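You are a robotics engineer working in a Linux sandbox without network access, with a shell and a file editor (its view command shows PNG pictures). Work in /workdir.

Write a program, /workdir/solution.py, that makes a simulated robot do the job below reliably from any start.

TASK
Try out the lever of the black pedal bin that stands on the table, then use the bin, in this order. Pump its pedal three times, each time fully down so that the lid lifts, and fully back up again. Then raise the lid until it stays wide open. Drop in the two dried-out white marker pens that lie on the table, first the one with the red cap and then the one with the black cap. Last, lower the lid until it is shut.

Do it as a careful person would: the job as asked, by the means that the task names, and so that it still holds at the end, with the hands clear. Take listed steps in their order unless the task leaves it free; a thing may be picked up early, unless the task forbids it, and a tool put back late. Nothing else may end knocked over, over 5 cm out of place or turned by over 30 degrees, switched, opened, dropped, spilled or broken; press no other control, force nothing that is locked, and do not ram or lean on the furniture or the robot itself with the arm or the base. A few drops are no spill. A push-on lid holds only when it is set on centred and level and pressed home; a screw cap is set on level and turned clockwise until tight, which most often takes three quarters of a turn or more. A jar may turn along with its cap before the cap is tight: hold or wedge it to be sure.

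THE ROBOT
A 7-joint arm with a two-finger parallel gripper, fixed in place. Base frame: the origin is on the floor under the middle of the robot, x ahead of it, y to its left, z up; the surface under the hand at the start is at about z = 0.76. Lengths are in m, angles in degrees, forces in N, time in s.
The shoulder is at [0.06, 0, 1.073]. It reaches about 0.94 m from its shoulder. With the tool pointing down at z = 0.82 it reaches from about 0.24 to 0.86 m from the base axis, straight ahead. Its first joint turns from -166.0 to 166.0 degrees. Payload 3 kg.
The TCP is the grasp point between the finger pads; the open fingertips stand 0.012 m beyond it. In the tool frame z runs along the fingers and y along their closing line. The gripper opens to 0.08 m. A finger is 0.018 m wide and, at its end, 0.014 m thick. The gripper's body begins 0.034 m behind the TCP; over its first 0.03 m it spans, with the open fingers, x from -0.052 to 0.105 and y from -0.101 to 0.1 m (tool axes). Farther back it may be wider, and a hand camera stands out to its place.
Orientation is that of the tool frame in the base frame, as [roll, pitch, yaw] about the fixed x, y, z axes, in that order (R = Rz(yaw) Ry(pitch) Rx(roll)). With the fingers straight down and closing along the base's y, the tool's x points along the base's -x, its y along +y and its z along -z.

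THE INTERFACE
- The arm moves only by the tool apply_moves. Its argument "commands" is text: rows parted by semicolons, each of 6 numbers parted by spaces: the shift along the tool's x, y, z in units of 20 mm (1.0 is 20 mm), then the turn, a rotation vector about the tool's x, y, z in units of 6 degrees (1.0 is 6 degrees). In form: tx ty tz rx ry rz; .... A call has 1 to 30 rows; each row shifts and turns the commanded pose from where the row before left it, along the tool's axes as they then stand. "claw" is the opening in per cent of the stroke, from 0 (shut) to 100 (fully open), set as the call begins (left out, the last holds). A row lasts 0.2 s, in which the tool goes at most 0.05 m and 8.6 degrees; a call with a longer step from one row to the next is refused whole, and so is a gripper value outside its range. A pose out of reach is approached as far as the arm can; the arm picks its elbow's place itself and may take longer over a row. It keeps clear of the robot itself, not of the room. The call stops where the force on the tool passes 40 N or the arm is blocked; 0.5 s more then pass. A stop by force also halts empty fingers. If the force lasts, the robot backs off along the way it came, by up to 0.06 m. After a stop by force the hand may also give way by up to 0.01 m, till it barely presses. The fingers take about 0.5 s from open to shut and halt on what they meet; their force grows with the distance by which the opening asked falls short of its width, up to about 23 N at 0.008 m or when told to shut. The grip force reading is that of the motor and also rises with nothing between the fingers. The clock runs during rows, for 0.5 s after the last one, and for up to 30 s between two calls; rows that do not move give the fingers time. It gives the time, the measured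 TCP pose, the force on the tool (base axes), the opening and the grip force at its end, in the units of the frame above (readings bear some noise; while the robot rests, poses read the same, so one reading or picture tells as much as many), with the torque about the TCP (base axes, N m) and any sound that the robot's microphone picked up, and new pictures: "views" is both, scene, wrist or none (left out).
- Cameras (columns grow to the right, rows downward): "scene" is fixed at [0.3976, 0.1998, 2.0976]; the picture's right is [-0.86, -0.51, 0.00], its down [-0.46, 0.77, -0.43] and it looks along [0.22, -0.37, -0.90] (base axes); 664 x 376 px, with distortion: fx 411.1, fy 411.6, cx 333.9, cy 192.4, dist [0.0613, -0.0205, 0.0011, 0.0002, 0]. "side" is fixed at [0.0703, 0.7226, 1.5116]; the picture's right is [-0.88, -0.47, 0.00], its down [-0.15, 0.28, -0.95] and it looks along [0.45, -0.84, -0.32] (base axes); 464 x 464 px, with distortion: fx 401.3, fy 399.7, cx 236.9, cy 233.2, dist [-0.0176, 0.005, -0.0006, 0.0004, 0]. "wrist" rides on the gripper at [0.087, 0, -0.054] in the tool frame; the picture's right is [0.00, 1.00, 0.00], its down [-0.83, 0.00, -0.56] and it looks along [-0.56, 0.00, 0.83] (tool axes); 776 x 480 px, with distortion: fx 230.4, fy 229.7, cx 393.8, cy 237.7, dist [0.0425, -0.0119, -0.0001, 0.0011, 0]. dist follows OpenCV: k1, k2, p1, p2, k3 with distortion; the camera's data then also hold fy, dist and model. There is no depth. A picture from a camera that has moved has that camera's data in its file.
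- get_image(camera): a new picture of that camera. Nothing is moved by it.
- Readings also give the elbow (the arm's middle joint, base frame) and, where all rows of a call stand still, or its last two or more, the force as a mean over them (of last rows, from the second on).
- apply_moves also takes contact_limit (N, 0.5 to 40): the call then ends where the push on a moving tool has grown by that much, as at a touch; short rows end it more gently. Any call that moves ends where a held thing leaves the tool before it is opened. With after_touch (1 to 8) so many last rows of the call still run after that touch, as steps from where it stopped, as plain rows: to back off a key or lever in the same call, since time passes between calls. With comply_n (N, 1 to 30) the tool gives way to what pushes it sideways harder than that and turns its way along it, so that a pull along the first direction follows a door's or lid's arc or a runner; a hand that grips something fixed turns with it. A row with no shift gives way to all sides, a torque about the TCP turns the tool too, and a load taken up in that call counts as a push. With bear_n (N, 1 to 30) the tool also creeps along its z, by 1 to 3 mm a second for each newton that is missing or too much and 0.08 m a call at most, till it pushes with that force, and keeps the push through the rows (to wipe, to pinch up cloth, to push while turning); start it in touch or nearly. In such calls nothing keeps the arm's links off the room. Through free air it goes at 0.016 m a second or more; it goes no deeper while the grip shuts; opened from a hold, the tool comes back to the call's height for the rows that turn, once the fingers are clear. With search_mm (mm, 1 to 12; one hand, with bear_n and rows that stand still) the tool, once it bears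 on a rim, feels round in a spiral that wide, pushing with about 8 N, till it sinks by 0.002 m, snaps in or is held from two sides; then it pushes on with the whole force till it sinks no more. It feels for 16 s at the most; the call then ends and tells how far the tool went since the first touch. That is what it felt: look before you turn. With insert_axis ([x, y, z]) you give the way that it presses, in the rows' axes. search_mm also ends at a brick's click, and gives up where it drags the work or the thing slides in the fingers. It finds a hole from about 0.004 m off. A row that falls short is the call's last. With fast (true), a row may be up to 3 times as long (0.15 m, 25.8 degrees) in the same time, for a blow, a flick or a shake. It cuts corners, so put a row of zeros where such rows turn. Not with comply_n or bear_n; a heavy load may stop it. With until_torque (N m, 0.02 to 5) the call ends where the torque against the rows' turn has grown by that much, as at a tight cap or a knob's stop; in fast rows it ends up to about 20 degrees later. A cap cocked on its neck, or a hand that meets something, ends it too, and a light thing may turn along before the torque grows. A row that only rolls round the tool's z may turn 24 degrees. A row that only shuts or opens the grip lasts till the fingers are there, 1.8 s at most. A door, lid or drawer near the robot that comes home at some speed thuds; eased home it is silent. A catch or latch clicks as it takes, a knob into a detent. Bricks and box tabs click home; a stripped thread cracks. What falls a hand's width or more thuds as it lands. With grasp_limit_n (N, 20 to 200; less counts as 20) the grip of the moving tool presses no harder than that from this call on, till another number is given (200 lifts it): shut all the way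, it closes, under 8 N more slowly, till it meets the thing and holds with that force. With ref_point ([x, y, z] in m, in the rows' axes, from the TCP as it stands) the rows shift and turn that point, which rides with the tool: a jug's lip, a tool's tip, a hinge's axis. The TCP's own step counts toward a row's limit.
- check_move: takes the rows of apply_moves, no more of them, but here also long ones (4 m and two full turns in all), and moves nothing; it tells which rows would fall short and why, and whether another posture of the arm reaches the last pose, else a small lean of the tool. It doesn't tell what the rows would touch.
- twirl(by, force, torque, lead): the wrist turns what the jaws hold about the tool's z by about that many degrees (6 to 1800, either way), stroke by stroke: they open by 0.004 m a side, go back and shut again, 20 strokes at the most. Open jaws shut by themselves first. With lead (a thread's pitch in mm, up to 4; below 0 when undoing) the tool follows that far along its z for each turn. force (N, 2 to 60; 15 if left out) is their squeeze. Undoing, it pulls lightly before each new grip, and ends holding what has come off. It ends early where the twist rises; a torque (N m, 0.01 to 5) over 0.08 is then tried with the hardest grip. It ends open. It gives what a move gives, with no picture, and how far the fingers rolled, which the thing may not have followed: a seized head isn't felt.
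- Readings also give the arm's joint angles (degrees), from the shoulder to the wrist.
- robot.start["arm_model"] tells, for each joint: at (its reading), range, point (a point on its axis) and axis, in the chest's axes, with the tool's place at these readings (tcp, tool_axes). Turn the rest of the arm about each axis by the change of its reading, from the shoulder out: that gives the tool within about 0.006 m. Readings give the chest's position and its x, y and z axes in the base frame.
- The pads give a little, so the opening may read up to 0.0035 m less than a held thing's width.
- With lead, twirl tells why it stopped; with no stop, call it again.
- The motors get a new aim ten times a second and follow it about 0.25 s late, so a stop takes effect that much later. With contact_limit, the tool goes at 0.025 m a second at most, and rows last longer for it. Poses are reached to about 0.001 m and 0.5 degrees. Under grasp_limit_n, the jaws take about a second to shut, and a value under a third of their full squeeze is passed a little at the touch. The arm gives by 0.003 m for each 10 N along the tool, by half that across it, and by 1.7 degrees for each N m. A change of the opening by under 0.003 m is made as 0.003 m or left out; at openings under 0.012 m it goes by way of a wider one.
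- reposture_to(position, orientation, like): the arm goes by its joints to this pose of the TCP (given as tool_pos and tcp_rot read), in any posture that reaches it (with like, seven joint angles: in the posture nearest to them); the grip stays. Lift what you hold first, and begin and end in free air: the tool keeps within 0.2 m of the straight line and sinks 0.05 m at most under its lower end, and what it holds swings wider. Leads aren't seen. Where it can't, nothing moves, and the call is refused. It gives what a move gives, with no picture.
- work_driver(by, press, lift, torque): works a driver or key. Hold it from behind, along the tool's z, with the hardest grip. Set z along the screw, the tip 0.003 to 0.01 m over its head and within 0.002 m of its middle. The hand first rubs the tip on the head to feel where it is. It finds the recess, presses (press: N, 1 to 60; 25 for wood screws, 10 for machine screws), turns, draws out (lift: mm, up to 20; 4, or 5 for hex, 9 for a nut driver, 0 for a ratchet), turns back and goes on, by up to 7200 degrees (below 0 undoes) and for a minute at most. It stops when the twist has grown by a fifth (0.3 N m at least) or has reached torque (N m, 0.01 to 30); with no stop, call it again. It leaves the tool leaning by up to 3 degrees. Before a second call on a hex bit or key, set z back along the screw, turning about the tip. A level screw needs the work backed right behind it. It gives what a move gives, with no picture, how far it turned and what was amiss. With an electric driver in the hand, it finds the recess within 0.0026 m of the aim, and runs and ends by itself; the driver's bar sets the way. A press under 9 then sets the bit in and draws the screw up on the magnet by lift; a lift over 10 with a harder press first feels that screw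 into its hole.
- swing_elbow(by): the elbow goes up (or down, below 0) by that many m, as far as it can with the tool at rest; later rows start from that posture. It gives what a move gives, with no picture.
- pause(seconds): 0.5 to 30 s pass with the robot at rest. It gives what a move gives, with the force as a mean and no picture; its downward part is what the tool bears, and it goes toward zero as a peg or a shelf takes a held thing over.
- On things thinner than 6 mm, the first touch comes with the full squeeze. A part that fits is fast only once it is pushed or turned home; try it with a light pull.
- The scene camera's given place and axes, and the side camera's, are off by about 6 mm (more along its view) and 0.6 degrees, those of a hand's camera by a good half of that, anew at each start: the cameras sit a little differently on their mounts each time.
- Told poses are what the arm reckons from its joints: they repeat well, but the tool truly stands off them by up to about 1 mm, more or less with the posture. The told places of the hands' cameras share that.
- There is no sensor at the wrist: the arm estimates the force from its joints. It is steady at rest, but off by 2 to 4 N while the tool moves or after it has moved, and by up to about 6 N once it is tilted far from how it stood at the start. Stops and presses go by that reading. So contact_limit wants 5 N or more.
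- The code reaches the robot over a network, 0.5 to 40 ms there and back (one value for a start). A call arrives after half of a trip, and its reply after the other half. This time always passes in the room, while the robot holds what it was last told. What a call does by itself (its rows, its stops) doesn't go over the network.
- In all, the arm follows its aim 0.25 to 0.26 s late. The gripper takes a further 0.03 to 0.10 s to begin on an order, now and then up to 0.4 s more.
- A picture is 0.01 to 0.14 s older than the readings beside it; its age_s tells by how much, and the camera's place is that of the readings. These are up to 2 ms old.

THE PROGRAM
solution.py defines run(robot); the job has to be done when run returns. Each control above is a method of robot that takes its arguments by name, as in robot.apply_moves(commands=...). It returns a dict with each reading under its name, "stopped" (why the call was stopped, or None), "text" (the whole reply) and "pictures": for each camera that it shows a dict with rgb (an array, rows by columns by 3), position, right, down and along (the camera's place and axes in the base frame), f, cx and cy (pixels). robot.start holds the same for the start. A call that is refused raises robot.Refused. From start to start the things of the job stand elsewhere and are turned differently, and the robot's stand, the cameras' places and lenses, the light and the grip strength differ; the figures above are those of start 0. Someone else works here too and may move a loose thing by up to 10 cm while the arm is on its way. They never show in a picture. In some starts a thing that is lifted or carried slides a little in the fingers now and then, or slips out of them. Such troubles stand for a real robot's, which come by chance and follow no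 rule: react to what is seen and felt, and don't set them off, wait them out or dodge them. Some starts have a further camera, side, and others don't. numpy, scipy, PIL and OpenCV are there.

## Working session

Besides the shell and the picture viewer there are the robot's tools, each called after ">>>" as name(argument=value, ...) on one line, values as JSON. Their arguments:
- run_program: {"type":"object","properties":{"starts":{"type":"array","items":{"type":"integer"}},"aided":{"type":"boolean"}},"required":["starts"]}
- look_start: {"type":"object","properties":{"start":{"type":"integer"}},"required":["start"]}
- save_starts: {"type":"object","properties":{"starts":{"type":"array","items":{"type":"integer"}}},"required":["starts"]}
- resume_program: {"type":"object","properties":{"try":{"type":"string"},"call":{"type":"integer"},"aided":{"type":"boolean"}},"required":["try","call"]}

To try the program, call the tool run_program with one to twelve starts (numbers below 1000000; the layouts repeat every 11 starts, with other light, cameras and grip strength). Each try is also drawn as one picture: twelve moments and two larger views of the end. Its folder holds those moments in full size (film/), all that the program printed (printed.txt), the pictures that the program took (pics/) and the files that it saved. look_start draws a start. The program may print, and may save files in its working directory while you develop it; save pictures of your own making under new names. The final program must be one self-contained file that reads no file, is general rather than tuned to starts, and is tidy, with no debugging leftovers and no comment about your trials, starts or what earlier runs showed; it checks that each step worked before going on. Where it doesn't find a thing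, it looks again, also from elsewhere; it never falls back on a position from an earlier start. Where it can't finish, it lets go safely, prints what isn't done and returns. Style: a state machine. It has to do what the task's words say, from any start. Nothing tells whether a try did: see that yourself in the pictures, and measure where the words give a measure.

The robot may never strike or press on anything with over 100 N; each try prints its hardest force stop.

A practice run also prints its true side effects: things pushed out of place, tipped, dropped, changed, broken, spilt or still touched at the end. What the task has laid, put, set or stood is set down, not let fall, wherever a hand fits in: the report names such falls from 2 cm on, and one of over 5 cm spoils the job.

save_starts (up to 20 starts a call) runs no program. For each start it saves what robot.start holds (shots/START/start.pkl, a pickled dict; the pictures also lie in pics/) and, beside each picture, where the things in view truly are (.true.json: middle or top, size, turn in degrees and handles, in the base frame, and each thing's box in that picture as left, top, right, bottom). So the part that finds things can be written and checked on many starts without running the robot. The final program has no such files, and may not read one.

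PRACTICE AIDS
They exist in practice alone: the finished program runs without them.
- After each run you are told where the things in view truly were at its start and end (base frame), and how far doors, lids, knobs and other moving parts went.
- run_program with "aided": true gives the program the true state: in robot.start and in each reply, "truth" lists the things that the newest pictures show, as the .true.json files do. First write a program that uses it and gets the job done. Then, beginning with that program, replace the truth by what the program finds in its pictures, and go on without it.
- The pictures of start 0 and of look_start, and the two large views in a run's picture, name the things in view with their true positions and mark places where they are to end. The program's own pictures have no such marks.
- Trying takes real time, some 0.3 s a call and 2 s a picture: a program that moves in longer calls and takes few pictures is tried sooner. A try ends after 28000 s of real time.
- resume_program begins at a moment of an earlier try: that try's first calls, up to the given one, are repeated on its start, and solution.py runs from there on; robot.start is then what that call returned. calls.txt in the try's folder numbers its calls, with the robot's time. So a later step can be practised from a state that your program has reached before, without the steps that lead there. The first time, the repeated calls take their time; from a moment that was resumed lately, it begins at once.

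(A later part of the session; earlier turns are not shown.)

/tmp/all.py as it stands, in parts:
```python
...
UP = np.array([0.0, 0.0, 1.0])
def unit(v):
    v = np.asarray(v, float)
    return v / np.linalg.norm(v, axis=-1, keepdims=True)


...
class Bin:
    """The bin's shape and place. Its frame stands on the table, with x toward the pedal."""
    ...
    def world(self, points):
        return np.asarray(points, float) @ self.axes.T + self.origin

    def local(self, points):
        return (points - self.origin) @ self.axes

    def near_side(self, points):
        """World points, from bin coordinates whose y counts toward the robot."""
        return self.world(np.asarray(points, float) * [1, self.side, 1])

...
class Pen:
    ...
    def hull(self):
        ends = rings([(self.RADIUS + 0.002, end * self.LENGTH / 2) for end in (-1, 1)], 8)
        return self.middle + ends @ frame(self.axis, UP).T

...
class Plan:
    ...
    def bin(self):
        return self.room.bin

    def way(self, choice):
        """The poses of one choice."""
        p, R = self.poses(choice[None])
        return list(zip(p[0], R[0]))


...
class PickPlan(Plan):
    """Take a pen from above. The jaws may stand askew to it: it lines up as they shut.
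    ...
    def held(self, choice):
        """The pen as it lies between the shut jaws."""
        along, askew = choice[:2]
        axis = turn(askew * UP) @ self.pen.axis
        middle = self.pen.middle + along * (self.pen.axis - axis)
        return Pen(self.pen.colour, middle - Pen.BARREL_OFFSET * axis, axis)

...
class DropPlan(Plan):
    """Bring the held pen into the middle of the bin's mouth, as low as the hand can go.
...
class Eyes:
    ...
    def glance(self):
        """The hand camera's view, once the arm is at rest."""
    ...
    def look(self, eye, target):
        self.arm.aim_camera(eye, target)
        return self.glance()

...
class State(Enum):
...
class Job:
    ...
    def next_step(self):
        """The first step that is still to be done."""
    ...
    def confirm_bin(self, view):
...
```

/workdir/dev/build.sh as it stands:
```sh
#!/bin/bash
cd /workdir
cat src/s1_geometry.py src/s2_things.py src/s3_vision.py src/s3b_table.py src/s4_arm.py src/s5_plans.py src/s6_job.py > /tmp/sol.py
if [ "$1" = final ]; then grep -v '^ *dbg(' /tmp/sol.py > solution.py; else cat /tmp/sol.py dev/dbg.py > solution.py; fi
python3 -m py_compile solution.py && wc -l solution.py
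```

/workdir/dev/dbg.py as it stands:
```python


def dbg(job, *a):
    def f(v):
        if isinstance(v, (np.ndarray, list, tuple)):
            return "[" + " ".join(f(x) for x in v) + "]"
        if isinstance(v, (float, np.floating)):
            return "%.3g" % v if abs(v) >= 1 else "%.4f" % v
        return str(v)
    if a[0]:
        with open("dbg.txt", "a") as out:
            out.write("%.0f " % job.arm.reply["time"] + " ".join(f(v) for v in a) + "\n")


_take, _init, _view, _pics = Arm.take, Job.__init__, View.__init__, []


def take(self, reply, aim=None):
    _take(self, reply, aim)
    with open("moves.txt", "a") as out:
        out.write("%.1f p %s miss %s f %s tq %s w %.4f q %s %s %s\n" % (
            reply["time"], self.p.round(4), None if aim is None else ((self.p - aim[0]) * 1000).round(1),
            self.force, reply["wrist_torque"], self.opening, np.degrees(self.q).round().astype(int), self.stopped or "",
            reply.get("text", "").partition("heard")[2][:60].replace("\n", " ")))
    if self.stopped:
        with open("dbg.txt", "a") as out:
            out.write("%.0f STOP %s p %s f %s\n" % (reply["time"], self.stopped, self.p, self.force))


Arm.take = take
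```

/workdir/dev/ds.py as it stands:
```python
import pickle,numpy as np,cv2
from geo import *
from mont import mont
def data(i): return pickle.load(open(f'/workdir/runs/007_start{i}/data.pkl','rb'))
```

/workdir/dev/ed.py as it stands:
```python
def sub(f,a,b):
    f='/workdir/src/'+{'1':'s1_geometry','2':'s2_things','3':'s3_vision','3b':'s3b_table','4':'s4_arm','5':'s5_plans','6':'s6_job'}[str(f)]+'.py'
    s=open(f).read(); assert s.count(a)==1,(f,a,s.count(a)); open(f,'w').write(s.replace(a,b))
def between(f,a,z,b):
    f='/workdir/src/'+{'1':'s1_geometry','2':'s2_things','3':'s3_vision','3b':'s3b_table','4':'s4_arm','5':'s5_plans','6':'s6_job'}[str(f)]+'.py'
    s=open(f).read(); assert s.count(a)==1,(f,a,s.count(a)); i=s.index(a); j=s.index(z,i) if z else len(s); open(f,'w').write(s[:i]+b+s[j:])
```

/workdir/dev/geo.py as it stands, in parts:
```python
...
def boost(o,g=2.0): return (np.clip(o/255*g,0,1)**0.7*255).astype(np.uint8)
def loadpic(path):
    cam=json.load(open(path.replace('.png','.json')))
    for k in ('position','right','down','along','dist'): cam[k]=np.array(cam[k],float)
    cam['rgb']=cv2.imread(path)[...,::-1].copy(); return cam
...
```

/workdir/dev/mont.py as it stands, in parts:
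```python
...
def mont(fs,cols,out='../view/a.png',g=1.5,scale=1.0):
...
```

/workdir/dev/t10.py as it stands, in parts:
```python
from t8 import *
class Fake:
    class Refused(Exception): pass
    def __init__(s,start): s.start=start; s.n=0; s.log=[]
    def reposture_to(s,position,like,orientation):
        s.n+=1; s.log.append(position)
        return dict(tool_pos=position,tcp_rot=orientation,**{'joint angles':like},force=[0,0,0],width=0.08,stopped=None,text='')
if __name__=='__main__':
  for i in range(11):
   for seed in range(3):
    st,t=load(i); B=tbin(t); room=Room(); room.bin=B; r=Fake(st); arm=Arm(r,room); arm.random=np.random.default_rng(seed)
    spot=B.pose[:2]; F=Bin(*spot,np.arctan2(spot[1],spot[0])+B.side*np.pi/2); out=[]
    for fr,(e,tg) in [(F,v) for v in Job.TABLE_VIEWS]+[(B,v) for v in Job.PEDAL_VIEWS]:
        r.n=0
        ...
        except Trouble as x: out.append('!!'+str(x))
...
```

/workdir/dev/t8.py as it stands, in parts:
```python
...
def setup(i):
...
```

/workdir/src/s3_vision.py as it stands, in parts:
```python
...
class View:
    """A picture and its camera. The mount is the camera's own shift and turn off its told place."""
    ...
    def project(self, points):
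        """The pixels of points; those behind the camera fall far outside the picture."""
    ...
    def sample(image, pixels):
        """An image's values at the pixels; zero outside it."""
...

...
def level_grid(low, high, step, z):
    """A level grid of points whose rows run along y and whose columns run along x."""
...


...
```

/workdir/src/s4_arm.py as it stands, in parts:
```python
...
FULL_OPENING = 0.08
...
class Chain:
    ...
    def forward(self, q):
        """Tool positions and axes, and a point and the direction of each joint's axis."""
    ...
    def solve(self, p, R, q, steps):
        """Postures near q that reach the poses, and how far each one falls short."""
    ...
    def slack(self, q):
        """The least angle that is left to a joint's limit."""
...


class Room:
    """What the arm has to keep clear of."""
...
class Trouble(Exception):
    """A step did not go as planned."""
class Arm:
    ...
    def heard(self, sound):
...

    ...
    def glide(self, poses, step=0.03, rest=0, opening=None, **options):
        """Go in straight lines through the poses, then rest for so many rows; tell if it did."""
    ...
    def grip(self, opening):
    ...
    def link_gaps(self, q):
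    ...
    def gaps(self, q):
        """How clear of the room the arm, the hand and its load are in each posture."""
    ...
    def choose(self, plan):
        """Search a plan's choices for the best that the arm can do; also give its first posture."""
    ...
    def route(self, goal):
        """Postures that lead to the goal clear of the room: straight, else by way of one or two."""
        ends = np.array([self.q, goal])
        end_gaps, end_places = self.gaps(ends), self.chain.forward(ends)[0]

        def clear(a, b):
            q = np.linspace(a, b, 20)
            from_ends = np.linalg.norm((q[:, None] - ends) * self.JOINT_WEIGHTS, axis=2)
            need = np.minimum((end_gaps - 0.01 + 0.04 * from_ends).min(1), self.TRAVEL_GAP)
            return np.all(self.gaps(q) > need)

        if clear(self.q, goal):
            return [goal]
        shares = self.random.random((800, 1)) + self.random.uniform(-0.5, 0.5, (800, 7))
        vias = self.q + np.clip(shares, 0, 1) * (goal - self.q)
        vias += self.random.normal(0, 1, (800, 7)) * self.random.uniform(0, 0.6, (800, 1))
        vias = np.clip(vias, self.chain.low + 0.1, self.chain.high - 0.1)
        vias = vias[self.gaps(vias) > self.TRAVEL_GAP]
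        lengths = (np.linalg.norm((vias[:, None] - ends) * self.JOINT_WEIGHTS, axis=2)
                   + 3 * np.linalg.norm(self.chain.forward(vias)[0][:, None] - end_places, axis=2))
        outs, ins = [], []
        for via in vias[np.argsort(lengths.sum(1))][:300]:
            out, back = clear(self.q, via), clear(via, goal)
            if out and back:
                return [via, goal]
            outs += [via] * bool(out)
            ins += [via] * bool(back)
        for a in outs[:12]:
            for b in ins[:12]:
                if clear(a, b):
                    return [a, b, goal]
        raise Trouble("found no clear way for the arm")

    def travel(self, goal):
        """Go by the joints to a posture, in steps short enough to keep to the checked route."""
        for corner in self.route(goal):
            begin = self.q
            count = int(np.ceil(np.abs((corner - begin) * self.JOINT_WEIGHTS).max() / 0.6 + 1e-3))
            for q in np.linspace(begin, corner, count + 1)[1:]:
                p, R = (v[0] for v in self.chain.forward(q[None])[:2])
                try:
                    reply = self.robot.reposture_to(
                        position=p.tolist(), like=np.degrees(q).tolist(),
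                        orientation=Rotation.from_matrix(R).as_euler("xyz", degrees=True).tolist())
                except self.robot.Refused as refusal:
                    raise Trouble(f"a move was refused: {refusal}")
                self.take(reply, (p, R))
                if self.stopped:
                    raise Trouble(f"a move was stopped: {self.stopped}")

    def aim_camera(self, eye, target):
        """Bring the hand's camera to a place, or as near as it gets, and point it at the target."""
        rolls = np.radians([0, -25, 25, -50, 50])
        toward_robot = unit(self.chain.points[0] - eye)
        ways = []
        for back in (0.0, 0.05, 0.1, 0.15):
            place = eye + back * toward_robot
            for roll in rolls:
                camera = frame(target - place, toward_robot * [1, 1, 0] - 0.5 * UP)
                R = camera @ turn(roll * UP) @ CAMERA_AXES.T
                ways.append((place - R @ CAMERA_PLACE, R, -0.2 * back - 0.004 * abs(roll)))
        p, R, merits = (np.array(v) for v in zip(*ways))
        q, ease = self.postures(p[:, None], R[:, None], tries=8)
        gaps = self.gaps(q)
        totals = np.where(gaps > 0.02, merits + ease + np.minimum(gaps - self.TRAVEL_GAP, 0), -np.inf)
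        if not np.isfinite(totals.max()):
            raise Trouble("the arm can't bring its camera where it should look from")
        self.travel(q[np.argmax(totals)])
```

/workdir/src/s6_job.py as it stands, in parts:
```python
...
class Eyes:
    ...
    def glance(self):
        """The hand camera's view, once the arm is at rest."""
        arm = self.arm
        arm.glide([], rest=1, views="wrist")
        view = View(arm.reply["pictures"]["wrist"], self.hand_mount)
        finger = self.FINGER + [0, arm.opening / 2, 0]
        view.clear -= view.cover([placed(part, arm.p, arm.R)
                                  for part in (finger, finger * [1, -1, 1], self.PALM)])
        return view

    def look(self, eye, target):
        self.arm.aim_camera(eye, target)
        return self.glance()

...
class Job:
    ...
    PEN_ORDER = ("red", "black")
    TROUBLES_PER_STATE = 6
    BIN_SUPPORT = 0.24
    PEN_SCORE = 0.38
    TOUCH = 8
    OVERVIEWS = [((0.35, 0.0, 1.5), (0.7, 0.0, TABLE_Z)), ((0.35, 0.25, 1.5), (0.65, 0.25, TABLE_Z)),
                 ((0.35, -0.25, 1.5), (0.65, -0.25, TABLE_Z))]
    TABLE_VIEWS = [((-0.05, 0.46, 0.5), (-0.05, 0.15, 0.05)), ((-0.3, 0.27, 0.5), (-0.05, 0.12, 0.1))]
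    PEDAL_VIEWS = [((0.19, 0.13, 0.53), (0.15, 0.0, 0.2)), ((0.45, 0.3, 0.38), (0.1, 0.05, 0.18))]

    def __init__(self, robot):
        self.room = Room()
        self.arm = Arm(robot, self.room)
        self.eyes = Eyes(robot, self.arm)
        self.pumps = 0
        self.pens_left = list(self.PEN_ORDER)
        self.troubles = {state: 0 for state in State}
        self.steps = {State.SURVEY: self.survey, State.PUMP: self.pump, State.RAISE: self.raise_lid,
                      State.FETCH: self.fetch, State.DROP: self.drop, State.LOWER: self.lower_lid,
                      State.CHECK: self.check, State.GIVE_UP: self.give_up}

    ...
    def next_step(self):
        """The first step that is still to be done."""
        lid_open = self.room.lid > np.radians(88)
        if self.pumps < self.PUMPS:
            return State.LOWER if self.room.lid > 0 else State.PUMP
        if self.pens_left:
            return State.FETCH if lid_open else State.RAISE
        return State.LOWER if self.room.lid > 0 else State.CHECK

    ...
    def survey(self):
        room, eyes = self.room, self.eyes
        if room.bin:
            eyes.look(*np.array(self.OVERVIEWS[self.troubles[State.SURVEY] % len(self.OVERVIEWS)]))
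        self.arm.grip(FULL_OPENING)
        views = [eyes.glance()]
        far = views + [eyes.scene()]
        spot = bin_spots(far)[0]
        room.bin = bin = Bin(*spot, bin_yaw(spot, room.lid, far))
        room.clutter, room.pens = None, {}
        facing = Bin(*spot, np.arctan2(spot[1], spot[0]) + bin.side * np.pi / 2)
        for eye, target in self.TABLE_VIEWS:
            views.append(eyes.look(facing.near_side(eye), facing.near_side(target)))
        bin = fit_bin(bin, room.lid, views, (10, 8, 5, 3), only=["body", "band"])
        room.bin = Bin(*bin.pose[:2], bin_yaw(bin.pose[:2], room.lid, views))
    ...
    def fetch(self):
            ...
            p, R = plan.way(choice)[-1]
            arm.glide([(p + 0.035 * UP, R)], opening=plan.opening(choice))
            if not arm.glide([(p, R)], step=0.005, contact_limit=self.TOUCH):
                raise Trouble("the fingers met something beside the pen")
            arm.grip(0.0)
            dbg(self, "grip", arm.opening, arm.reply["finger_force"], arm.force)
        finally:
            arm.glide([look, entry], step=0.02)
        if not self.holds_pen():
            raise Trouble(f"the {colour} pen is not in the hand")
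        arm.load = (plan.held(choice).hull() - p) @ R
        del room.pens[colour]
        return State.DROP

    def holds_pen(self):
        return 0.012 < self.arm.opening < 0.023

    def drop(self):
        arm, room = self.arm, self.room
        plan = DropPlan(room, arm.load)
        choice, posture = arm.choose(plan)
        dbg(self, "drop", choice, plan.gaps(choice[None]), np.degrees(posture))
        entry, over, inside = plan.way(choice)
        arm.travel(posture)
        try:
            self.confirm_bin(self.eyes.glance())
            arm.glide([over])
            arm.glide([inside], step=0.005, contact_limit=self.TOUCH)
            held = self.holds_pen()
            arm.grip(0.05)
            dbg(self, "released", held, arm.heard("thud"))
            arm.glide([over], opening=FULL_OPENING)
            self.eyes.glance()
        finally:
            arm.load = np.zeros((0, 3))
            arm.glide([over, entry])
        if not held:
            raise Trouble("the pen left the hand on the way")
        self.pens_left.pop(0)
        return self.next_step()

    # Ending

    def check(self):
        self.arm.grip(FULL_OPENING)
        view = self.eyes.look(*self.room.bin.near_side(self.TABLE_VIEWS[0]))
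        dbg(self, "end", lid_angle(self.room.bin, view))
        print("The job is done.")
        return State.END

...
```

View /workdir/runs/009_start0/film.png

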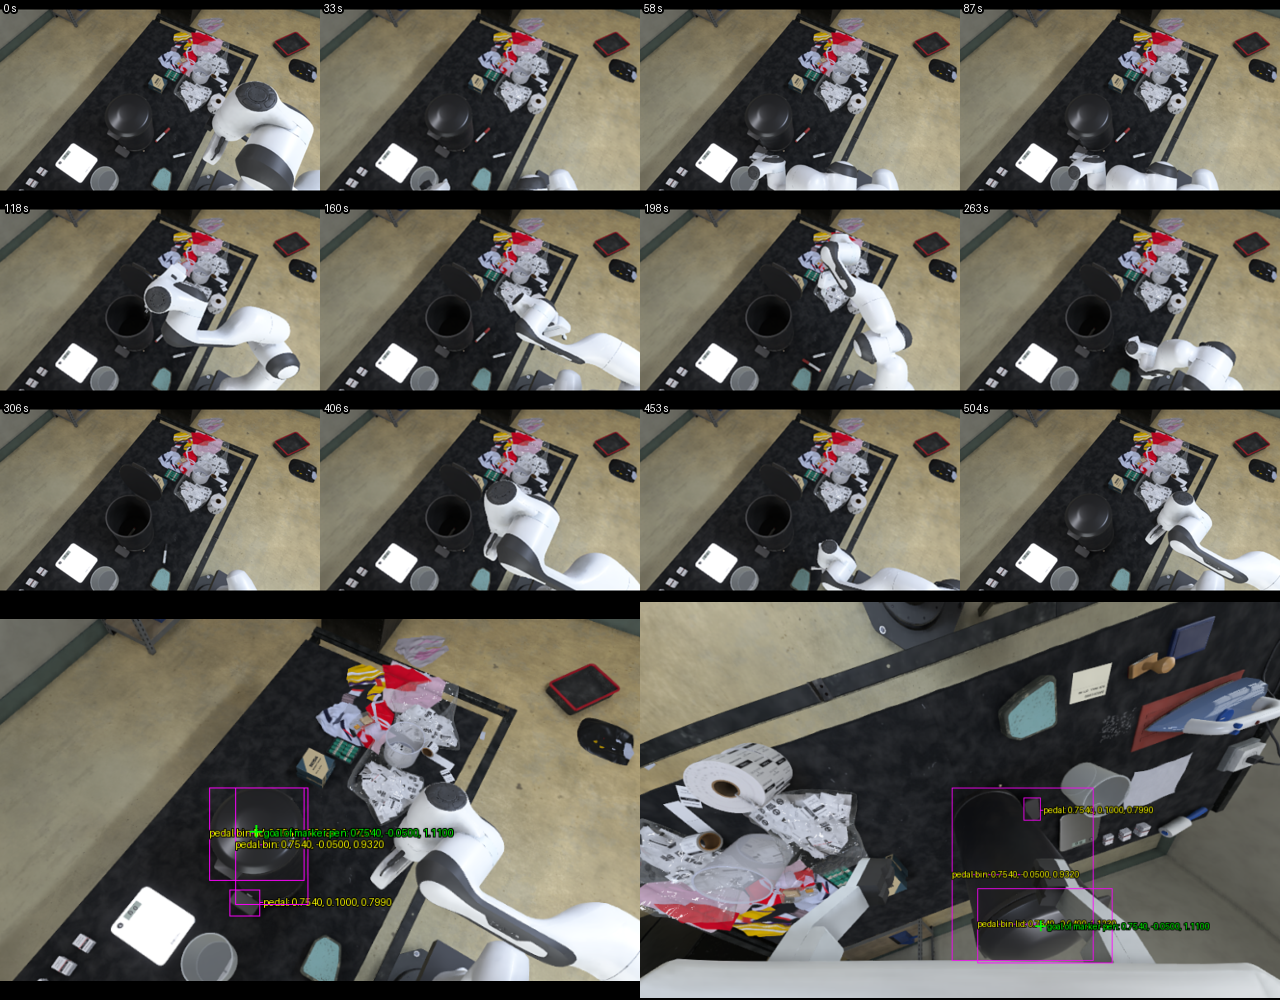

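```bash
cd /workdir/runs; awk '$1>128 && $1<146' 009_start1/moves.txt | cut -c1-200; echo; awk '($1>174 && $1<188) || ($1>265 && $1<276) || ($1>327&&$1<333) || ($1>397 && $1<410)' 009_start0/moves.txt | cut -c1-260; cat 009_start1/printed.txt; grep ' pen ' 009_start1/dbg.txt;  grep ' pen ' 009_start0/dbg.txt
```

```text
128.1 p [ 0.6309 -0.2715  0.7753] miss [0.  0.  0.7] f [ 1.8  0.7 -1.6] tq [0.07, 0.2, -0.04] w 0.0159 q [-29  40   3 110 -12  28  57]  
130.8 p [ 0.6105 -0.3055  0.9449] miss [0.2 0.2 0.1] f [ 2.6  0.2 -2.2] tq [0.21, 0.3, -0.09] w 0.0159 q [-32  20   4 112  -7  45  50]  
135.6 p [ 0.5601 -0.2584  1.2261] miss [ 0.2 -0.   0.1] f [ 0.6 -1.3 -1.4] tq [0.29, 0.11, -0.05] w 0.0159 q [-32  -5   6 104  -4  74   9]  
137.6 p [4.282e-01 2.000e-04 1.433e+00] miss [ 0.4  0.2 -0.5] f [ 1.5 -1.4  0.5] tq [0.21, 0.12, -0.08] w 0.0159 q [ -3 -13   2  75   0 126  -1]  
138.3 p [ 4.2810e-01 -1.0000e-04  1.4334e+00] miss [-0.1 -0.3  0.4] f [ 1.1 -1.8  0.5] tq [0.25, 0.1, -0.1] w 0.0159 q [ -3 -13   2  75   0 126  -1]  
139.9 p [ 4.2810e-01 -1.0000e-04  1.4333e+00] miss [ 0.   0.  -0.1] f [ 1.1 -1.8  0.7] tq [0.24, 0.07, -0.1] w 0.0794 q [ -3 -13   2  75   0 126  -1]  : thud
140.6 p [ 4.2810e-01 -1.0000e-04  1.4333e+00] miss [0. 0. 0.] f [ 1.1 -1.8  0.8] tq [0.25, 0.08, -0.09] w 0.0794 q [ -3 -13   2  75   0 126  -1]  
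142.9 p [ 0.424  -0.0677  1.3376] miss [-1.  -0.4 -0.2] f [ 1.8  0.  -1.6] tq [0.23, 0.25, 0.03] w 0.0794 q [  3 -30 -14 108   6 100  17]  
144.6 p [ 0.4034 -0.086   1.1956] miss [ 0.6 -0.1  0.2] f [ 3.7 -0.1 -0.6] tq [0.16, 0.23, 0.21] w 0.0794 q [ 10 -46 -30 141  10  74  35]  
145.3 p [ 0.4034 -0.0861  1.1958] miss [ 0.  -0.1  0.2] f [ 3.9  0.  -0.8] tq [0.15, 0.23, 0.18] w 0.0794 q [ 10 -46 -30 141  10  74  35]  

174.7 p [ 0.586  -0.1371  0.7771] miss [-0.5  1.   0. ] f [ 1.1 -2.7 -0.9] tq [0.24, -0.06, 0.05] w 0.0160 q [-22  33   0 121  58  44  39]  
177.2 p [ 0.552  -0.157   0.9465] miss [ 0.4 -0.6 -0.5] f [ 2.3 -1.5 -2. ] tq [0.24, 0.13, 0.18] w 0.0160 q [-23   9  -5 129  45  58  52]  
182.7 p [ 0.4509 -0.2344  1.1239] miss [ 0.3 -0.2 -0.2] f [ 1.8 -1.8 -0.8] tq [0.2, 0.09, 0.15] w 0.0156 q [-30  -2 -12 114  26  97  26]  
184.7 p [4.2740e-01 2.0000e-04 1.4333e+00] miss [-0.4  0.2 -0.2] f [ 0.4 -0.2 -1.5] tq [-0.02, 0.22, -0.01] w 0.0160 q [ -4 -13   3  75   1 126  -1]  
185.4 p [4.2760e-01 1.0000e-04 1.4335e+00] miss [ 0.2 -0.1  0.2] f [ 0.4  0.1 -1.5] tq [-0.04, 0.25, -0.03] w 0.0160 q [ -4 -13   3  75   1 126  -1]  
187.0 p [4.2760e-01 1.0000e-04 1.4334e+00] miss [ 0.   0.  -0.1] f [ 0.3  0.3 -1.4] tq [-0.07, 0.21, -0.02] w 0.0800 q [ -4 -13   3  75   1 126  -1]  : thud, thud
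187.7 p [4.2750e-01 1.0000e-04 1.4335e+00] miss [-0.1  0.   0.1] f [ 0.4  0.2 -1.5] tq [-0.07, 0.23, -0.02] w 0.0800 q [ -4 -13   3  75   1 126  -1]  
266.1 p [ 0.4176 -0.0784  0.7761] miss [-0.1 -0.1 -0.1] f [1.1 0.8 0.3] tq [0.06, 0.24, 0.0] w 0.0160 q [-11  16  -1 153 -34  24 -26]  
269.4 p [ 0.3801 -0.0852  0.9461] miss [ 1.1 -0.5  0.1] f [ 0.6  2.1 -0.4] tq [-0.18, 0.27, 0.26] w 0.0160 q [-11 -21   1 160 -16  51 -46]  
273.2 p [ 0.4902 -0.0362  1.1175] miss [-23.2 -25.3 -78.9] f [-0.3  2.  -1.3] tq [-0.16, -0.06, -0.12] w 0.0000 q [  -8  -32    2  148    6   46 -116] the held thing left the tool; the commanded pose is now the measured one : thud stopped: the held thing left 
328.3 p [ 0.5117 -0.0321  0.7734] miss [ 0.   0.  -0.1] f [2.3 0.6 0.3] tq [-0.15, 0.28, 0.11] w 0.0160 q [  -2   22   -2  145   -6   12 -112]  
330.0 p [ 0.5004 -0.033   0.8866] miss [ 29.2  -2.7 -57.8] f [ 2.5  0.8 -2. ] tq [0.03, 0.42, 0.01] w 0.0000 q [  -4    2    0  149   -4   28 -115] stopped in row 7: the held thing left the tool; the commanded pose is now the measured one 
398.4 p [ 0.6624 -0.0445  1.2309] miss [-0.5 -0.1 -0.5] f [ 2.1  1.5 -0.9] tq [-0.13, 0.24, 0.07] w 0.0160 q [  -2    7   -2   86   -3   85 -124]  
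399.1 p [ 0.6624 -0.0445  1.2307] miss [ 0.   0.  -0.2] f [ 2.2  1.3 -0.7] tq [-0.1, 0.26, 0.09] w 0.0160 q [  -2    7   -2   86   -3   85 -124]  
401.3 p [ 0.6635 -0.0444  1.2315] miss [0.6 0.  0.1] f [ 1.7  1.1 -2.2] tq [-0.04, 0.31, 0.03] w 0.0160 q [   2    8   -6   85   -2   86 -125]  
403.6 p [ 0.5605 -0.0207  1.3422] miss [ 0.1  0.7 -0.2] f [ 2.7 -0.2  0.7] tq [0.0, 0.23, 0.12] w 0.0160 q [  4  -2  -6  80  -1 106 -62]  
405.8 p [4.272e-01 4.000e-04 1.433e+00] miss [-0.6  0.4 -0.5] f [ 2.7  0.4 -0.7] tq [0.08, 0.37, 0.11] w 0.0160 q [  2 -13  -1  75   0 126   0]  
406.5 p [4.2740e-01 5.0000e-04 1.4331e+00] miss [0.2 0.1 0.1] f [ 2.6  0.  -0.8] tq [0.11, 0.37, 0.1] w 0.0160 q [  2 -13  -1  75   0 126   0]  
408.1 p [4.2740e-01 5.0000e-04 1.4331e+00] miss [0. 0. 0.] f [ 2.6  0.2 -0.5] tq [0.08, 0.36, 0.08] w 0.0800 q [  2 -13  -1  75   0 126   0]  : thud
408.8 p [4.2740e-01 5.0000e-04 1.4331e+00] miss [0. 0. 0.] f [ 2.5  0.1 -0.5] tq [0.09, 0.37, 0.1] w 0.0800 q [  2 -13  -1  75   0 126   0]  
Trying to drop the pen into the bin: found no clear way for the arm.
The job is done.
20 pen black 0.6754 [0.4005 -0.0730 0.7690] [-0.8219 -0.5696 -0.0000]
20 pen red 0.6088 [0.6334 -0.2760 0.7690] [-0.3472 0.9378 0.0000]
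20 pen black 0.2929 [0.1438 0.2230 0.7690] [0.9988 0.0490 0.0000]
117 pen red 0.6186 [0.6327 -0.2760 0.7690] [-0.3472 0.9378 0.0000]
124 pen red 0.5705 [0.6328 -0.2759 0.7690] [-0.3466 0.9380 0.0000]
163 pen red 0.6443 [0.4294 0.0007 0.7690] [-0.9999 -0.0149 -0.0000]
163 pen black 0.6360 [0.4002 -0.0737 0.7690] [-0.8226 -0.5687 -0.0000]
163 pen black 0.2751 [0.2402 0.4141 0.7690] [-0.0775 0.9970 0.0000]
163 pen black 0.2502 [0.2426 0.4225 0.7690] [0.0490 0.9988 0.0000]
177 pen red 0.6377 [0.4297 0.0013 0.7690] [-0.9998 -0.0178 -0.0000]
177 pen black 0.6174 [0.4002 -0.0736 0.7690] [-0.8210 -0.5710 -0.0000]
182 pen black 0.6323 [0.3995 -0.0743 0.7690] [-0.8196 -0.5729 -0.0000]
182 pen red 0.5998 [0.4285 0.0004 0.7690] [-0.9988 -0.0490 -0.0000]
213 pen black 0.6483 [0.3999 -0.0735 0.7690] [-0.8213 -0.5705 -0.0000]
218 pen black 0.6434 [0.3998 -0.0731 0.7690] [-0.8233 -0.5676 -0.0000]
22 pen black 0.6366 [0.4130 -0.0836 0.7690] [-0.7124 -0.7017 -0.0000]
22 pen red 0.6175 [0.5891 -0.1340 0.7690] [-0.2464 -0.9692 -0.0000]
149 pen red 0.6457 [0.5887 -0.1333 0.7690] [-0.2346 -0.9721 -0.0000]
149 pen black 0.6436 [0.4114 -0.0846 0.7690] [-0.7138 -0.7004 -0.0000]
149 pen black 0.2618 [1.08 0.2843 0.7690] [0.0330 0.9995 0.0000]
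164 pen black 0.6348 [0.4105 -0.0838 0.7690] [-0.7090 -0.7052 -0.0000]
164 pen red 0.5961 [0.5887 -0.1329 0.7690] [-0.2430 -0.9700 -0.0000]
170 pen red 0.5235 [0.5886 -0.1325 0.7690] [-0.2015 -0.9795 -0.0000]
209 pen black 0.6491 [0.4137 -0.0855 0.7690] [-0.7135 -0.7006 -0.0000]
209 pen red 0.4936 [0.4396 0.0065 0.7690] [0.9988 -0.0490 -0.0000]
209 pen red 0.4841 [0.4395 0.0066 0.7690] [0.9988 -0.0490 -0.0000]
220 pen red 0.6237 [0.4406 0.0083 0.7690] [0.9998 -0.0220 0.0000]
220 pen black 0.6146 [0.4149 -0.0839 0.7690] [-0.7123 -0.7018 -0.0000]
226 pen red 0.6453 [0.4396 0.0062 0.7690] [0.9994 -0.0358 0.0000]
256 pen black 0.6299 [0.4145 -0.0845 0.7690] [-0.7122 -0.7019 -0.0000]
262 pen black 0.6018 [0.4143 -0.0822 0.7690] [-0.7094 -0.7048 -0.0000]
304 pen black 0.5071 [0.5103 -0.0330 0.7690] [0.3994 -0.9168 -0.0000]
315 pen black 0.6468 [0.5109 -0.0326 0.7690] [0.3988 -0.9171 -0.0000]
323 pen black 0.5874 [0.5116 -0.0321 0.7690] [0.4026 -0.9154 -0.0000]
363 pen black 0.5245 [0.5161 -0.0342 0.7690] [0.4127 -0.9109 -0.0000]
376 pen black 0.6534 [0.5166 -0.0323 0.7690] [0.4159 -0.9094 -0.0000]
384 pen black 0.5664 [0.5072 -0.0296 0.7690] [0.4067 -0.9135 -0.0000]
428 pen black 0.5783 [0.4227 0.0016 0.7690] [-1.0000 0.0061 -0.0000]
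428 pen black 0.2254 [1.08 0.2829 0.7690] [0.0475 0.9989 0.0000]
428 pen black 0.2149 [1.1 0.5218 0.7690] [-0.9721 -0.2346 -0.0000]
440 pen black 0.6196 [0.4231 0.0017 0.7690] [-0.9999 0.0113 -0.0000]
446 pen black 0.6149 [0.4228 0.0039 0.7690] [-1.0000 0.0064 -0.0000]
```

```bash
cd /workdir/dev; cat ../runs/009_start0/pics/002_wrist.json; echo; cat > t11.py <<'E'
from t8 import *
room,arm=setup(1); room.lid=Bin.WIDE_OPEN
pen=room.pens.pop('red'); pl=PickPlan(room,pen); c=np.array([0.0047,-0.0636,-0.0895,-0.0001,-0.8542]); p,R=pl.way(c)[-1]
arm.load=(pl.held(c).hull()-p)@R; arm.opening=0.016; arm.q=np.radians([-32,20,4,112,-7,45,50])
goal=np.radians([-2.88,15.1,10.7,82.9,-34,68.2,-78.6])
qs=np.linspace(arm.q,goal,16); print(arm.gaps(qs)); print(arm.link_gaps(qs)); print(room.bin.local(arm.chain.forward(qs)[0]))
for k in range(3):
    t0=time.time()
    try: r=arm.route(goal); print(np.degrees(r).round(),room.bin.local(arm.chain.forward(np.array(r))[0]))
    except Trouble as e: print(e)
    print(time.time()-t0)
E
python3 t11.py; ls ../runs/009_start0/pics | grep wrist.png | tr '\n' ' '
```

```text
{"position": [0.2478, -0.0381, 1.5344], "right": [0.0007, 1.0, 0.0006], "down": [0.827, -0.0009, 0.5623], "along": [0.5623, 0.0, -0.827], "f": 230.4, "cx": 393.8, "cy": 237.7, "fy": 229.7, "dist": [0.0425, -0.0119, -0.0001, 0.0011, 0], "model": "radial", "age_s": 0.03}
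[ 0.03   0.05   0.036  0.009 -0.012 -0.037 -0.055 -0.037 -0.021 -0.021 -0.019 -0.018 -0.008  0.013  0.039  0.063]
[ 0.088  0.065  0.036  0.009 -0.012 -0.037 -0.055 -0.037 -0.01   0.017  0.044  0.071  0.099  0.126  0.154  0.169]
[[-0.3    0.193  0.185]
 [-0.285  0.174  0.201]
 [-0.268  0.157  0.218]
 [-0.25   0.141  0.235]
 [-0.232  0.126  0.253]
 [-0.213  0.112  0.27 ]
 [-0.194  0.099  0.289]
 [-0.174  0.087  0.308]
 [-0.153  0.077  0.327]
 [-0.133  0.068  0.346]
 [-0.112  0.06   0.366]
 [-0.09   0.054  0.386]
 [-0.069  0.048  0.407]
 [-0.047  0.045  0.428]
 [-0.026  0.043  0.449]
 [-0.004  0.042  0.47 ]]
found no clear way for the arm
2.3275234699249268
found no clear way for the arm
2.161480188369751
found no clear way for the arm
2.3136415481567383
000_wrist.png 002_wrist.png 006_wrist.png 011_wrist.png 015_wrist.png 019_wrist.png 025_wrist.png 059_wrist.png 068_wrist.png 075_wrist.png 078_wrist.png 083_wrist.png 089_wrist.png 093_wrist.png 096_wrist.png 104_wrist.png 109_wrist.png 117_wrist.png 119_wrist.png 123_wrist.png 127_wrist.png 131_wrist.png 135_wrist.png 140_wrist.png 144_wrist.png 152_wrist.png 157_wrist.png 163_wrist.png 166_wrist.png 176_wrist.png 178_wrist.png 182_wrist.png 186_wrist.png 191_wrist.png 194_wrist.png 199_wrist.png 204_wrist.png 212_wrist.png 214_wrist.png 219_wrist.png 223_wrist.png 227_wrist.png 231_wrist.png 237_wrist.png 241_wrist.png 250_wrist.png 255_wrist.png 257_wrist.png 261_wrist.png 265_wrist.png 268_wrist.png 271_wrist.png 276_wrist.png 279_wrist.png 287_wrist.png 292_wrist.png 300_wrist.png 308_wrist.png 314_wrist.png 
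```

```bash
cd /workdir/dev; cat > t12.py <<'E'
from lib import *
import re,json
def wrists(run):
    fs=sorted(glob.glob(f'/workdir/runs/{run}/pics/*_wrist.png')); return fs
def finalbin(run):
    L=[l for l in open(f'/workdir/runs/{run}/dbg.txt') if l.split()[1]=='bin'][0]
    return Bin(*map(float,L.split('[')[1].split(']')[0].split()))
if __name__=='__main__':
    ims=[]
    for run in ('009_start0','009_start1','009_start2','009_start4'):
        B=finalbin(run)
        for f in wrists(run):
            p=loadpic(f); l=B.local(p['position'])
            if np.hypot(*l[:2])<0.15 and l[2]<0.52:
                v=View(p,np.zeros(6)); g=B.world(level_grid((-0.13,-0.13),(0.13,0.13),0.001,0.04))
                im=v.sample(v.rgb,v.project(g)); print(f[14:],l.round(3),np.percentile(im,[10,50,99.5]))
                ims.append(boost(im[...,::-1],4)); ims.append(cv2.resize(boost(p['rgb'][...,::-1],1.5),(420,260)))
    mont([np.hstack(ims[k:k+2]) for k in range(0,len(ims),2)],2,'/workdir/view/a.png')
E
python3 t12.py
```

```text
009_start0/pics/157_wrist.png [-0.067  0.006  0.463] [ 0.90234375  7.15429688 27.71875977]
009_start0/pics/292_wrist.png [0.09  0.043 0.461] [ 1.43359375  8.828125   88.4512207 ]
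009_start1/pics/126_wrist.png [0.087 0.12  0.51 ] [ 0.09375     4.84765625 89.15236328]
009_start1/pics/131_wrist.png [0.087 0.041 0.45 ] [ 0.          3.26367188 51.73833984]
009_start1/pics/157_wrist.png [ 0.074 -0.046  0.47 ] [ 0.4296875   3.97070312 40.8125    ]
009_start2/pics/092_wrist.png [ 0.002 -0.055  0.501] [ 3.44433594  7.34960938 46.67098145]
009_start2/pics/116_wrist.png [0.04  0.091 0.452] [ 0.          3.71386719 44.39845703]
009_start4/pics/084_wrist.png [0.086 0.072 0.512] [  2.8359375    9.11328125 169.1875    ]
009_start4/pics/090_wrist.png [ 0.086 -0.008  0.452] [ 1.81835938  6.02441406 82.96875977]
009_start4/pics/115_wrist.png [-0.06 -0.03  0.5 ] [ 4.65625    10.9296875  81.89852539]
```

View /workdir/view/a.png

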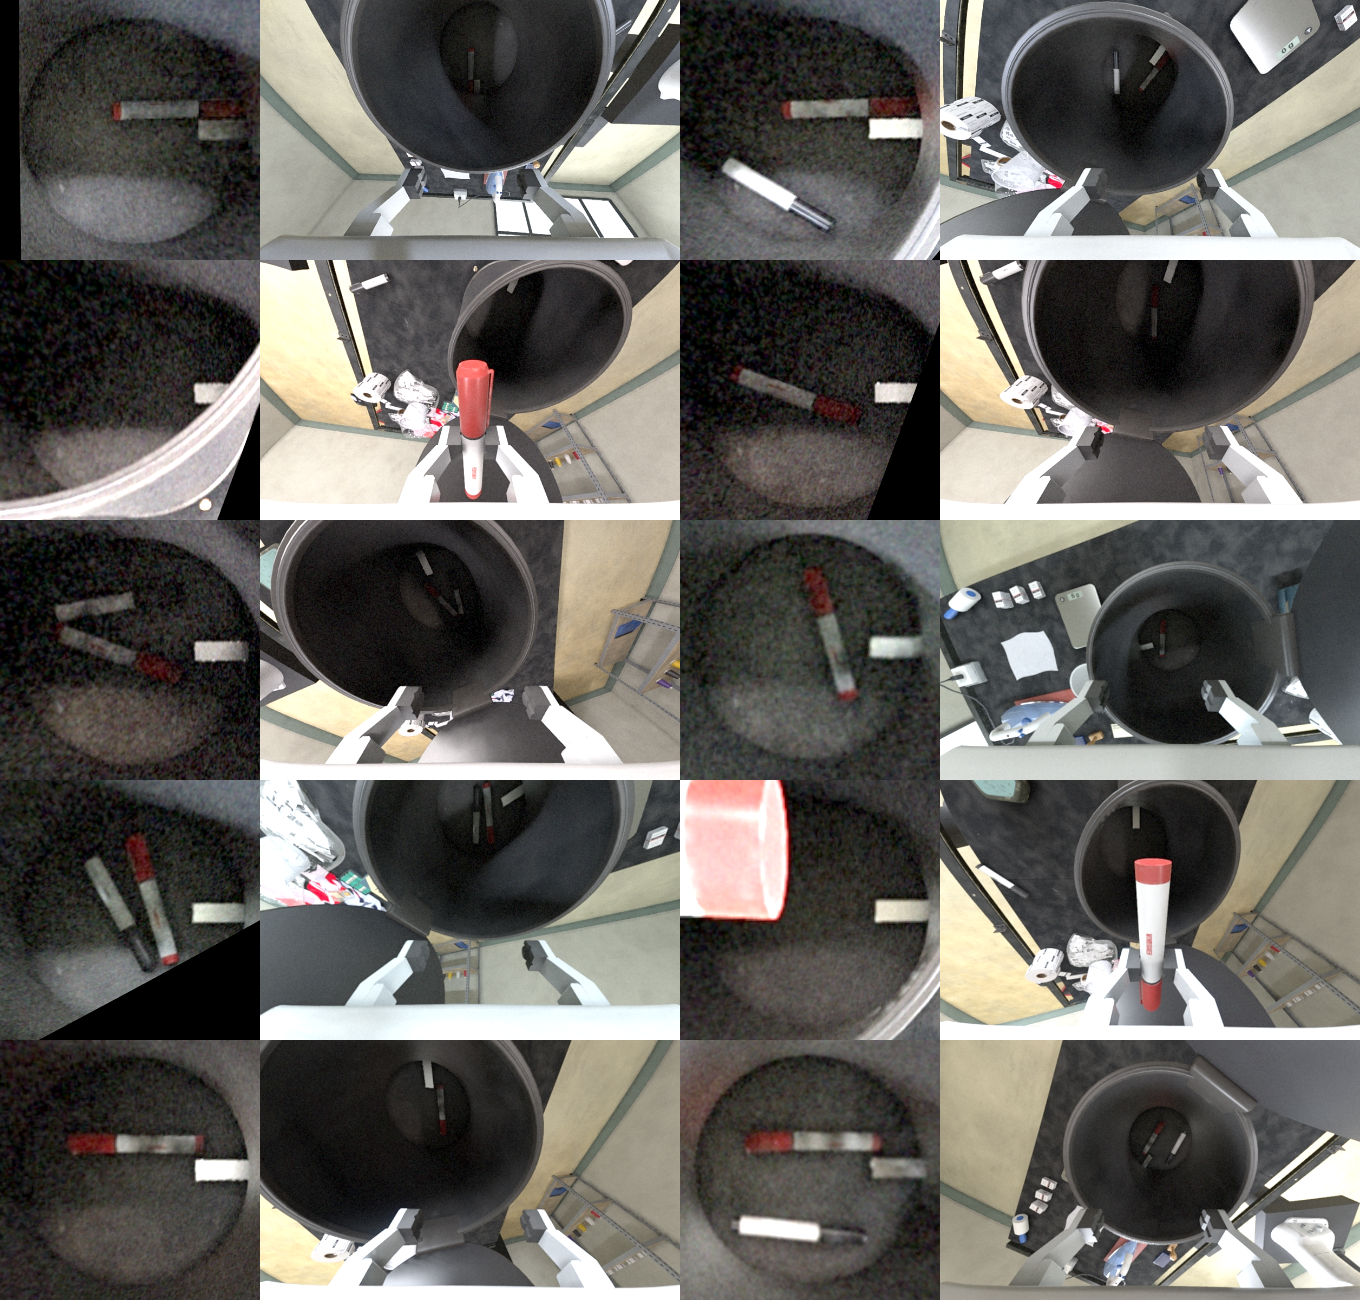

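```bash
cd /workdir/dev; python3 - <<'E'
from ed import *
between(4,'''        ends = np.array([self.q, goal])''','''    def travel(self''','''        ends = np.array([self.q, goal])
        end_gaps = self.gaps(ends)

        def clear(a, b):
            q = np.linspace(a, b, 20)
            from_ends = np.linalg.norm((q[:, None] - ends) * self.JOINT_WEIGHTS, axis=2)
            need = np.minimum((end_gaps - 0.01 + 0.04 * from_ends).min(1), self.TRAVEL_GAP)
            return np.all(self.gaps(q) > need)

        if clear(*ends):
            return [goal]
        q = np.vstack([ends, self.detours(goal)])
        p = self.chain.forward(q)[0]
        length = (np.linalg.norm((q[:, None] - q) * self.JOINT_WEIGHTS, axis=2)
                  + 4 * np.linalg.norm(p[:, None] - p, axis=2) + 0.1 * (1 - np.eye(len(q))))
        outs = [k for k in range(2, len(q)) if clear(self.q, q[k])]
        ins = [k for k in range(2, len(q)) if clear(q[k], goal)]
        ways = sorted((length[0, a] + length[a, b] + length[b, 1], a, b) for a in outs for b in ins)
        for rank, (_, a, b) in enumerate(ways):
            if a == b:
                return [q[a], goal]
            if rank < 500 and clear(q[a], q[b]):
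                return [q[a], q[b], goal]
        raise Trouble("found no clear way for the arm")

    def detours(self, goal):
        """Clear postures off the straight way to the goal, mostly higher or nearer the robot."""
        count = 200
        shares = self.random.uniform(-0.2, 1.2, (count, 1)) + self.random.normal(0, 0.15, (count, 7))
        q = self.q + np.clip(shares, 0, 1) * (goal - self.q)
        p, R = self.chain.forward(q)[:2]
        outward = unit(p * [1, 1, 0])
        aside = self.random.uniform((-0.3, -0.2, -0.05), (0.1, 0.2, 0.35), (count, 3))
        aside *= self.random.uniform(0.3, 1, (count, 1))
        p += aside[:, :1] * outward + aside[:, 1:2] * np.cross(UP, outward) + aside[:, 2:] * UP
        q = self.chain.solve(p, R, q, 5)[0]
        return q[(self.gaps(q) > self.TRAVEL_GAP) & (self.chain.slack(q) > 0.05)][:120]

''')
sub(4,'''    def aim_camera(self, eye, target):''','''    def aim_camera(self, eye, target, widest_roll):''')
sub(4,'''        rolls = np.radians([0, -25, 25, -50, 50])
''','''        rolls = np.radians(np.arange(-widest_roll, widest_roll + 1, 25))
''')
sub(4,'''-0.2 * back - 0.004 * abs(roll)))''','''-0.2 * back - 0.2 * abs(roll) / widest_roll))''')
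sub(6,'''    def look(self, eye, target):
        self.arm.aim_camera(eye, target)
''','''    def look(self, eye, target, widest_roll=50):
        self.arm.aim_camera(eye, target, widest_roll)
''')
sub(6,'''                                  for part in (finger, finger * [1, -1, 1], self.PALM)])
''','''                                  for part in (finger, finger * [1, -1, 1], self.PALM, arm.load)])
        dbg(self, "", "view")
''')
sub(6,'''        lid_open = self.room.lid > np.radians(88)
''','''        lid_open = self.room.lid > np.radians(88)
        if self.holds_pen():
            return State.DROP
''')
sub(6,'''        self.arm.grip(FULL_OPENING)
        views = [eyes.glance()]
''','''        if not self.holds_pen():
            self.arm.load = np.zeros((0, 3))
            self.arm.grip(FULL_OPENING)
        views = [eyes.glance()]
''')
between(6,'''        if not self.holds_pen():
            raise Trouble(f"the {colour} pen is not in''','''    # Ending''','''        arm.load = (plan.held(choice).hull() - p) @ R
        del room.pens[colour]
        if not self.holds_pen():
            raise Trouble(f"the {colour} pen is not in the hand")
        return State.DROP

    def holds_pen(self):
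        return len(self.arm.load) > 0 and 0.012 < self.arm.opening < 0.023

    def drop(self):
        arm, room = self.arm, self.room
        plan = DropPlan(room, arm.load)
        choice, posture = arm.choose(plan)
        dbg(self, "drop", choice, plan.gaps(choice[None]), np.degrees(posture))
        arm.travel(posture)
        self.confirm_bin(self.eyes.glance())
        entry, over, inside = plan.way(choice)
        try:
            arrived = arm.glide([over]) and arm.glide([inside], step=0.005, contact_limit=self.TOUCH)
            if not (arrived and self.holds_pen()):
                raise Trouble("the pen did not get into the bin's mouth")
            arm.grip(0.05)
            arm.load = np.zeros((0, 3))
            landed = arm.heard("thud")
        finally:
            arm.glide([over, entry])
        arm.grip(FULL_OPENING)
        self.eyes.look(*room.bin.near_side(self.MOUTH_VIEW), widest_roll=175)
        if not landed:
            raise Trouble("the pen was not heard to land")
        self.pens_left.pop(0)
        return self.next_step()

''')
sub(6,'''    def __init__(self, robot):
        self.room = Room()''','''    MOUTH_VIEW = ((0.02, 0.02, 0.55), (0.0, 0.0, 0.0))

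    def __init__(self, robot):
        self.room = Room()''')
sub(6,'''(0.1, 0.05, 0.18))]

''','''(0.1, 0.05, 0.18))]
''')
s=open('dbg.py').read()
s=s.replace('''    if a[0]:
''','''    if a[:2] == ("", "view"):
        import pickle
        arm = job.arm
        with open("views.pkl", "ab") as out:
            pickle.dump(dict(time=arm.reply["time"], lid=arm.room.lid, opening=arm.opening, load=arm.load, p=arm.p, R=arm.R,
                             mount=job.hand_mount.copy(), state=_pics[-1]), out)
    if len(a) == 1:
        _pics.append(a[0])
    if a[0]:
''')
open('dbg.py','w').write(s)
E
./build.sh; python3 t11.py | tail -9;  python3 t10.py 2>&1 | tail -1
```

```text
1425 solution.py
 [-0.007  0.237  0.515]
 [-0.004  0.042  0.47 ]]
1.2862913608551025
[[-20. -13.  11. 128. -12.  64. -14.]
 [ -4.  -9.  18. 114. -30.  73. -50.]
 [ -3.  15.  11.  83. -34.  68. -79.]] [[-0.101  0.268  0.349]
 [ 0.051  0.212  0.438]
 [-0.004  0.042  0.47 ]]
1.4036848545074463
TypeError: Arm.aim_camera() missing 1 required positional argument: 'widest_roll'
```

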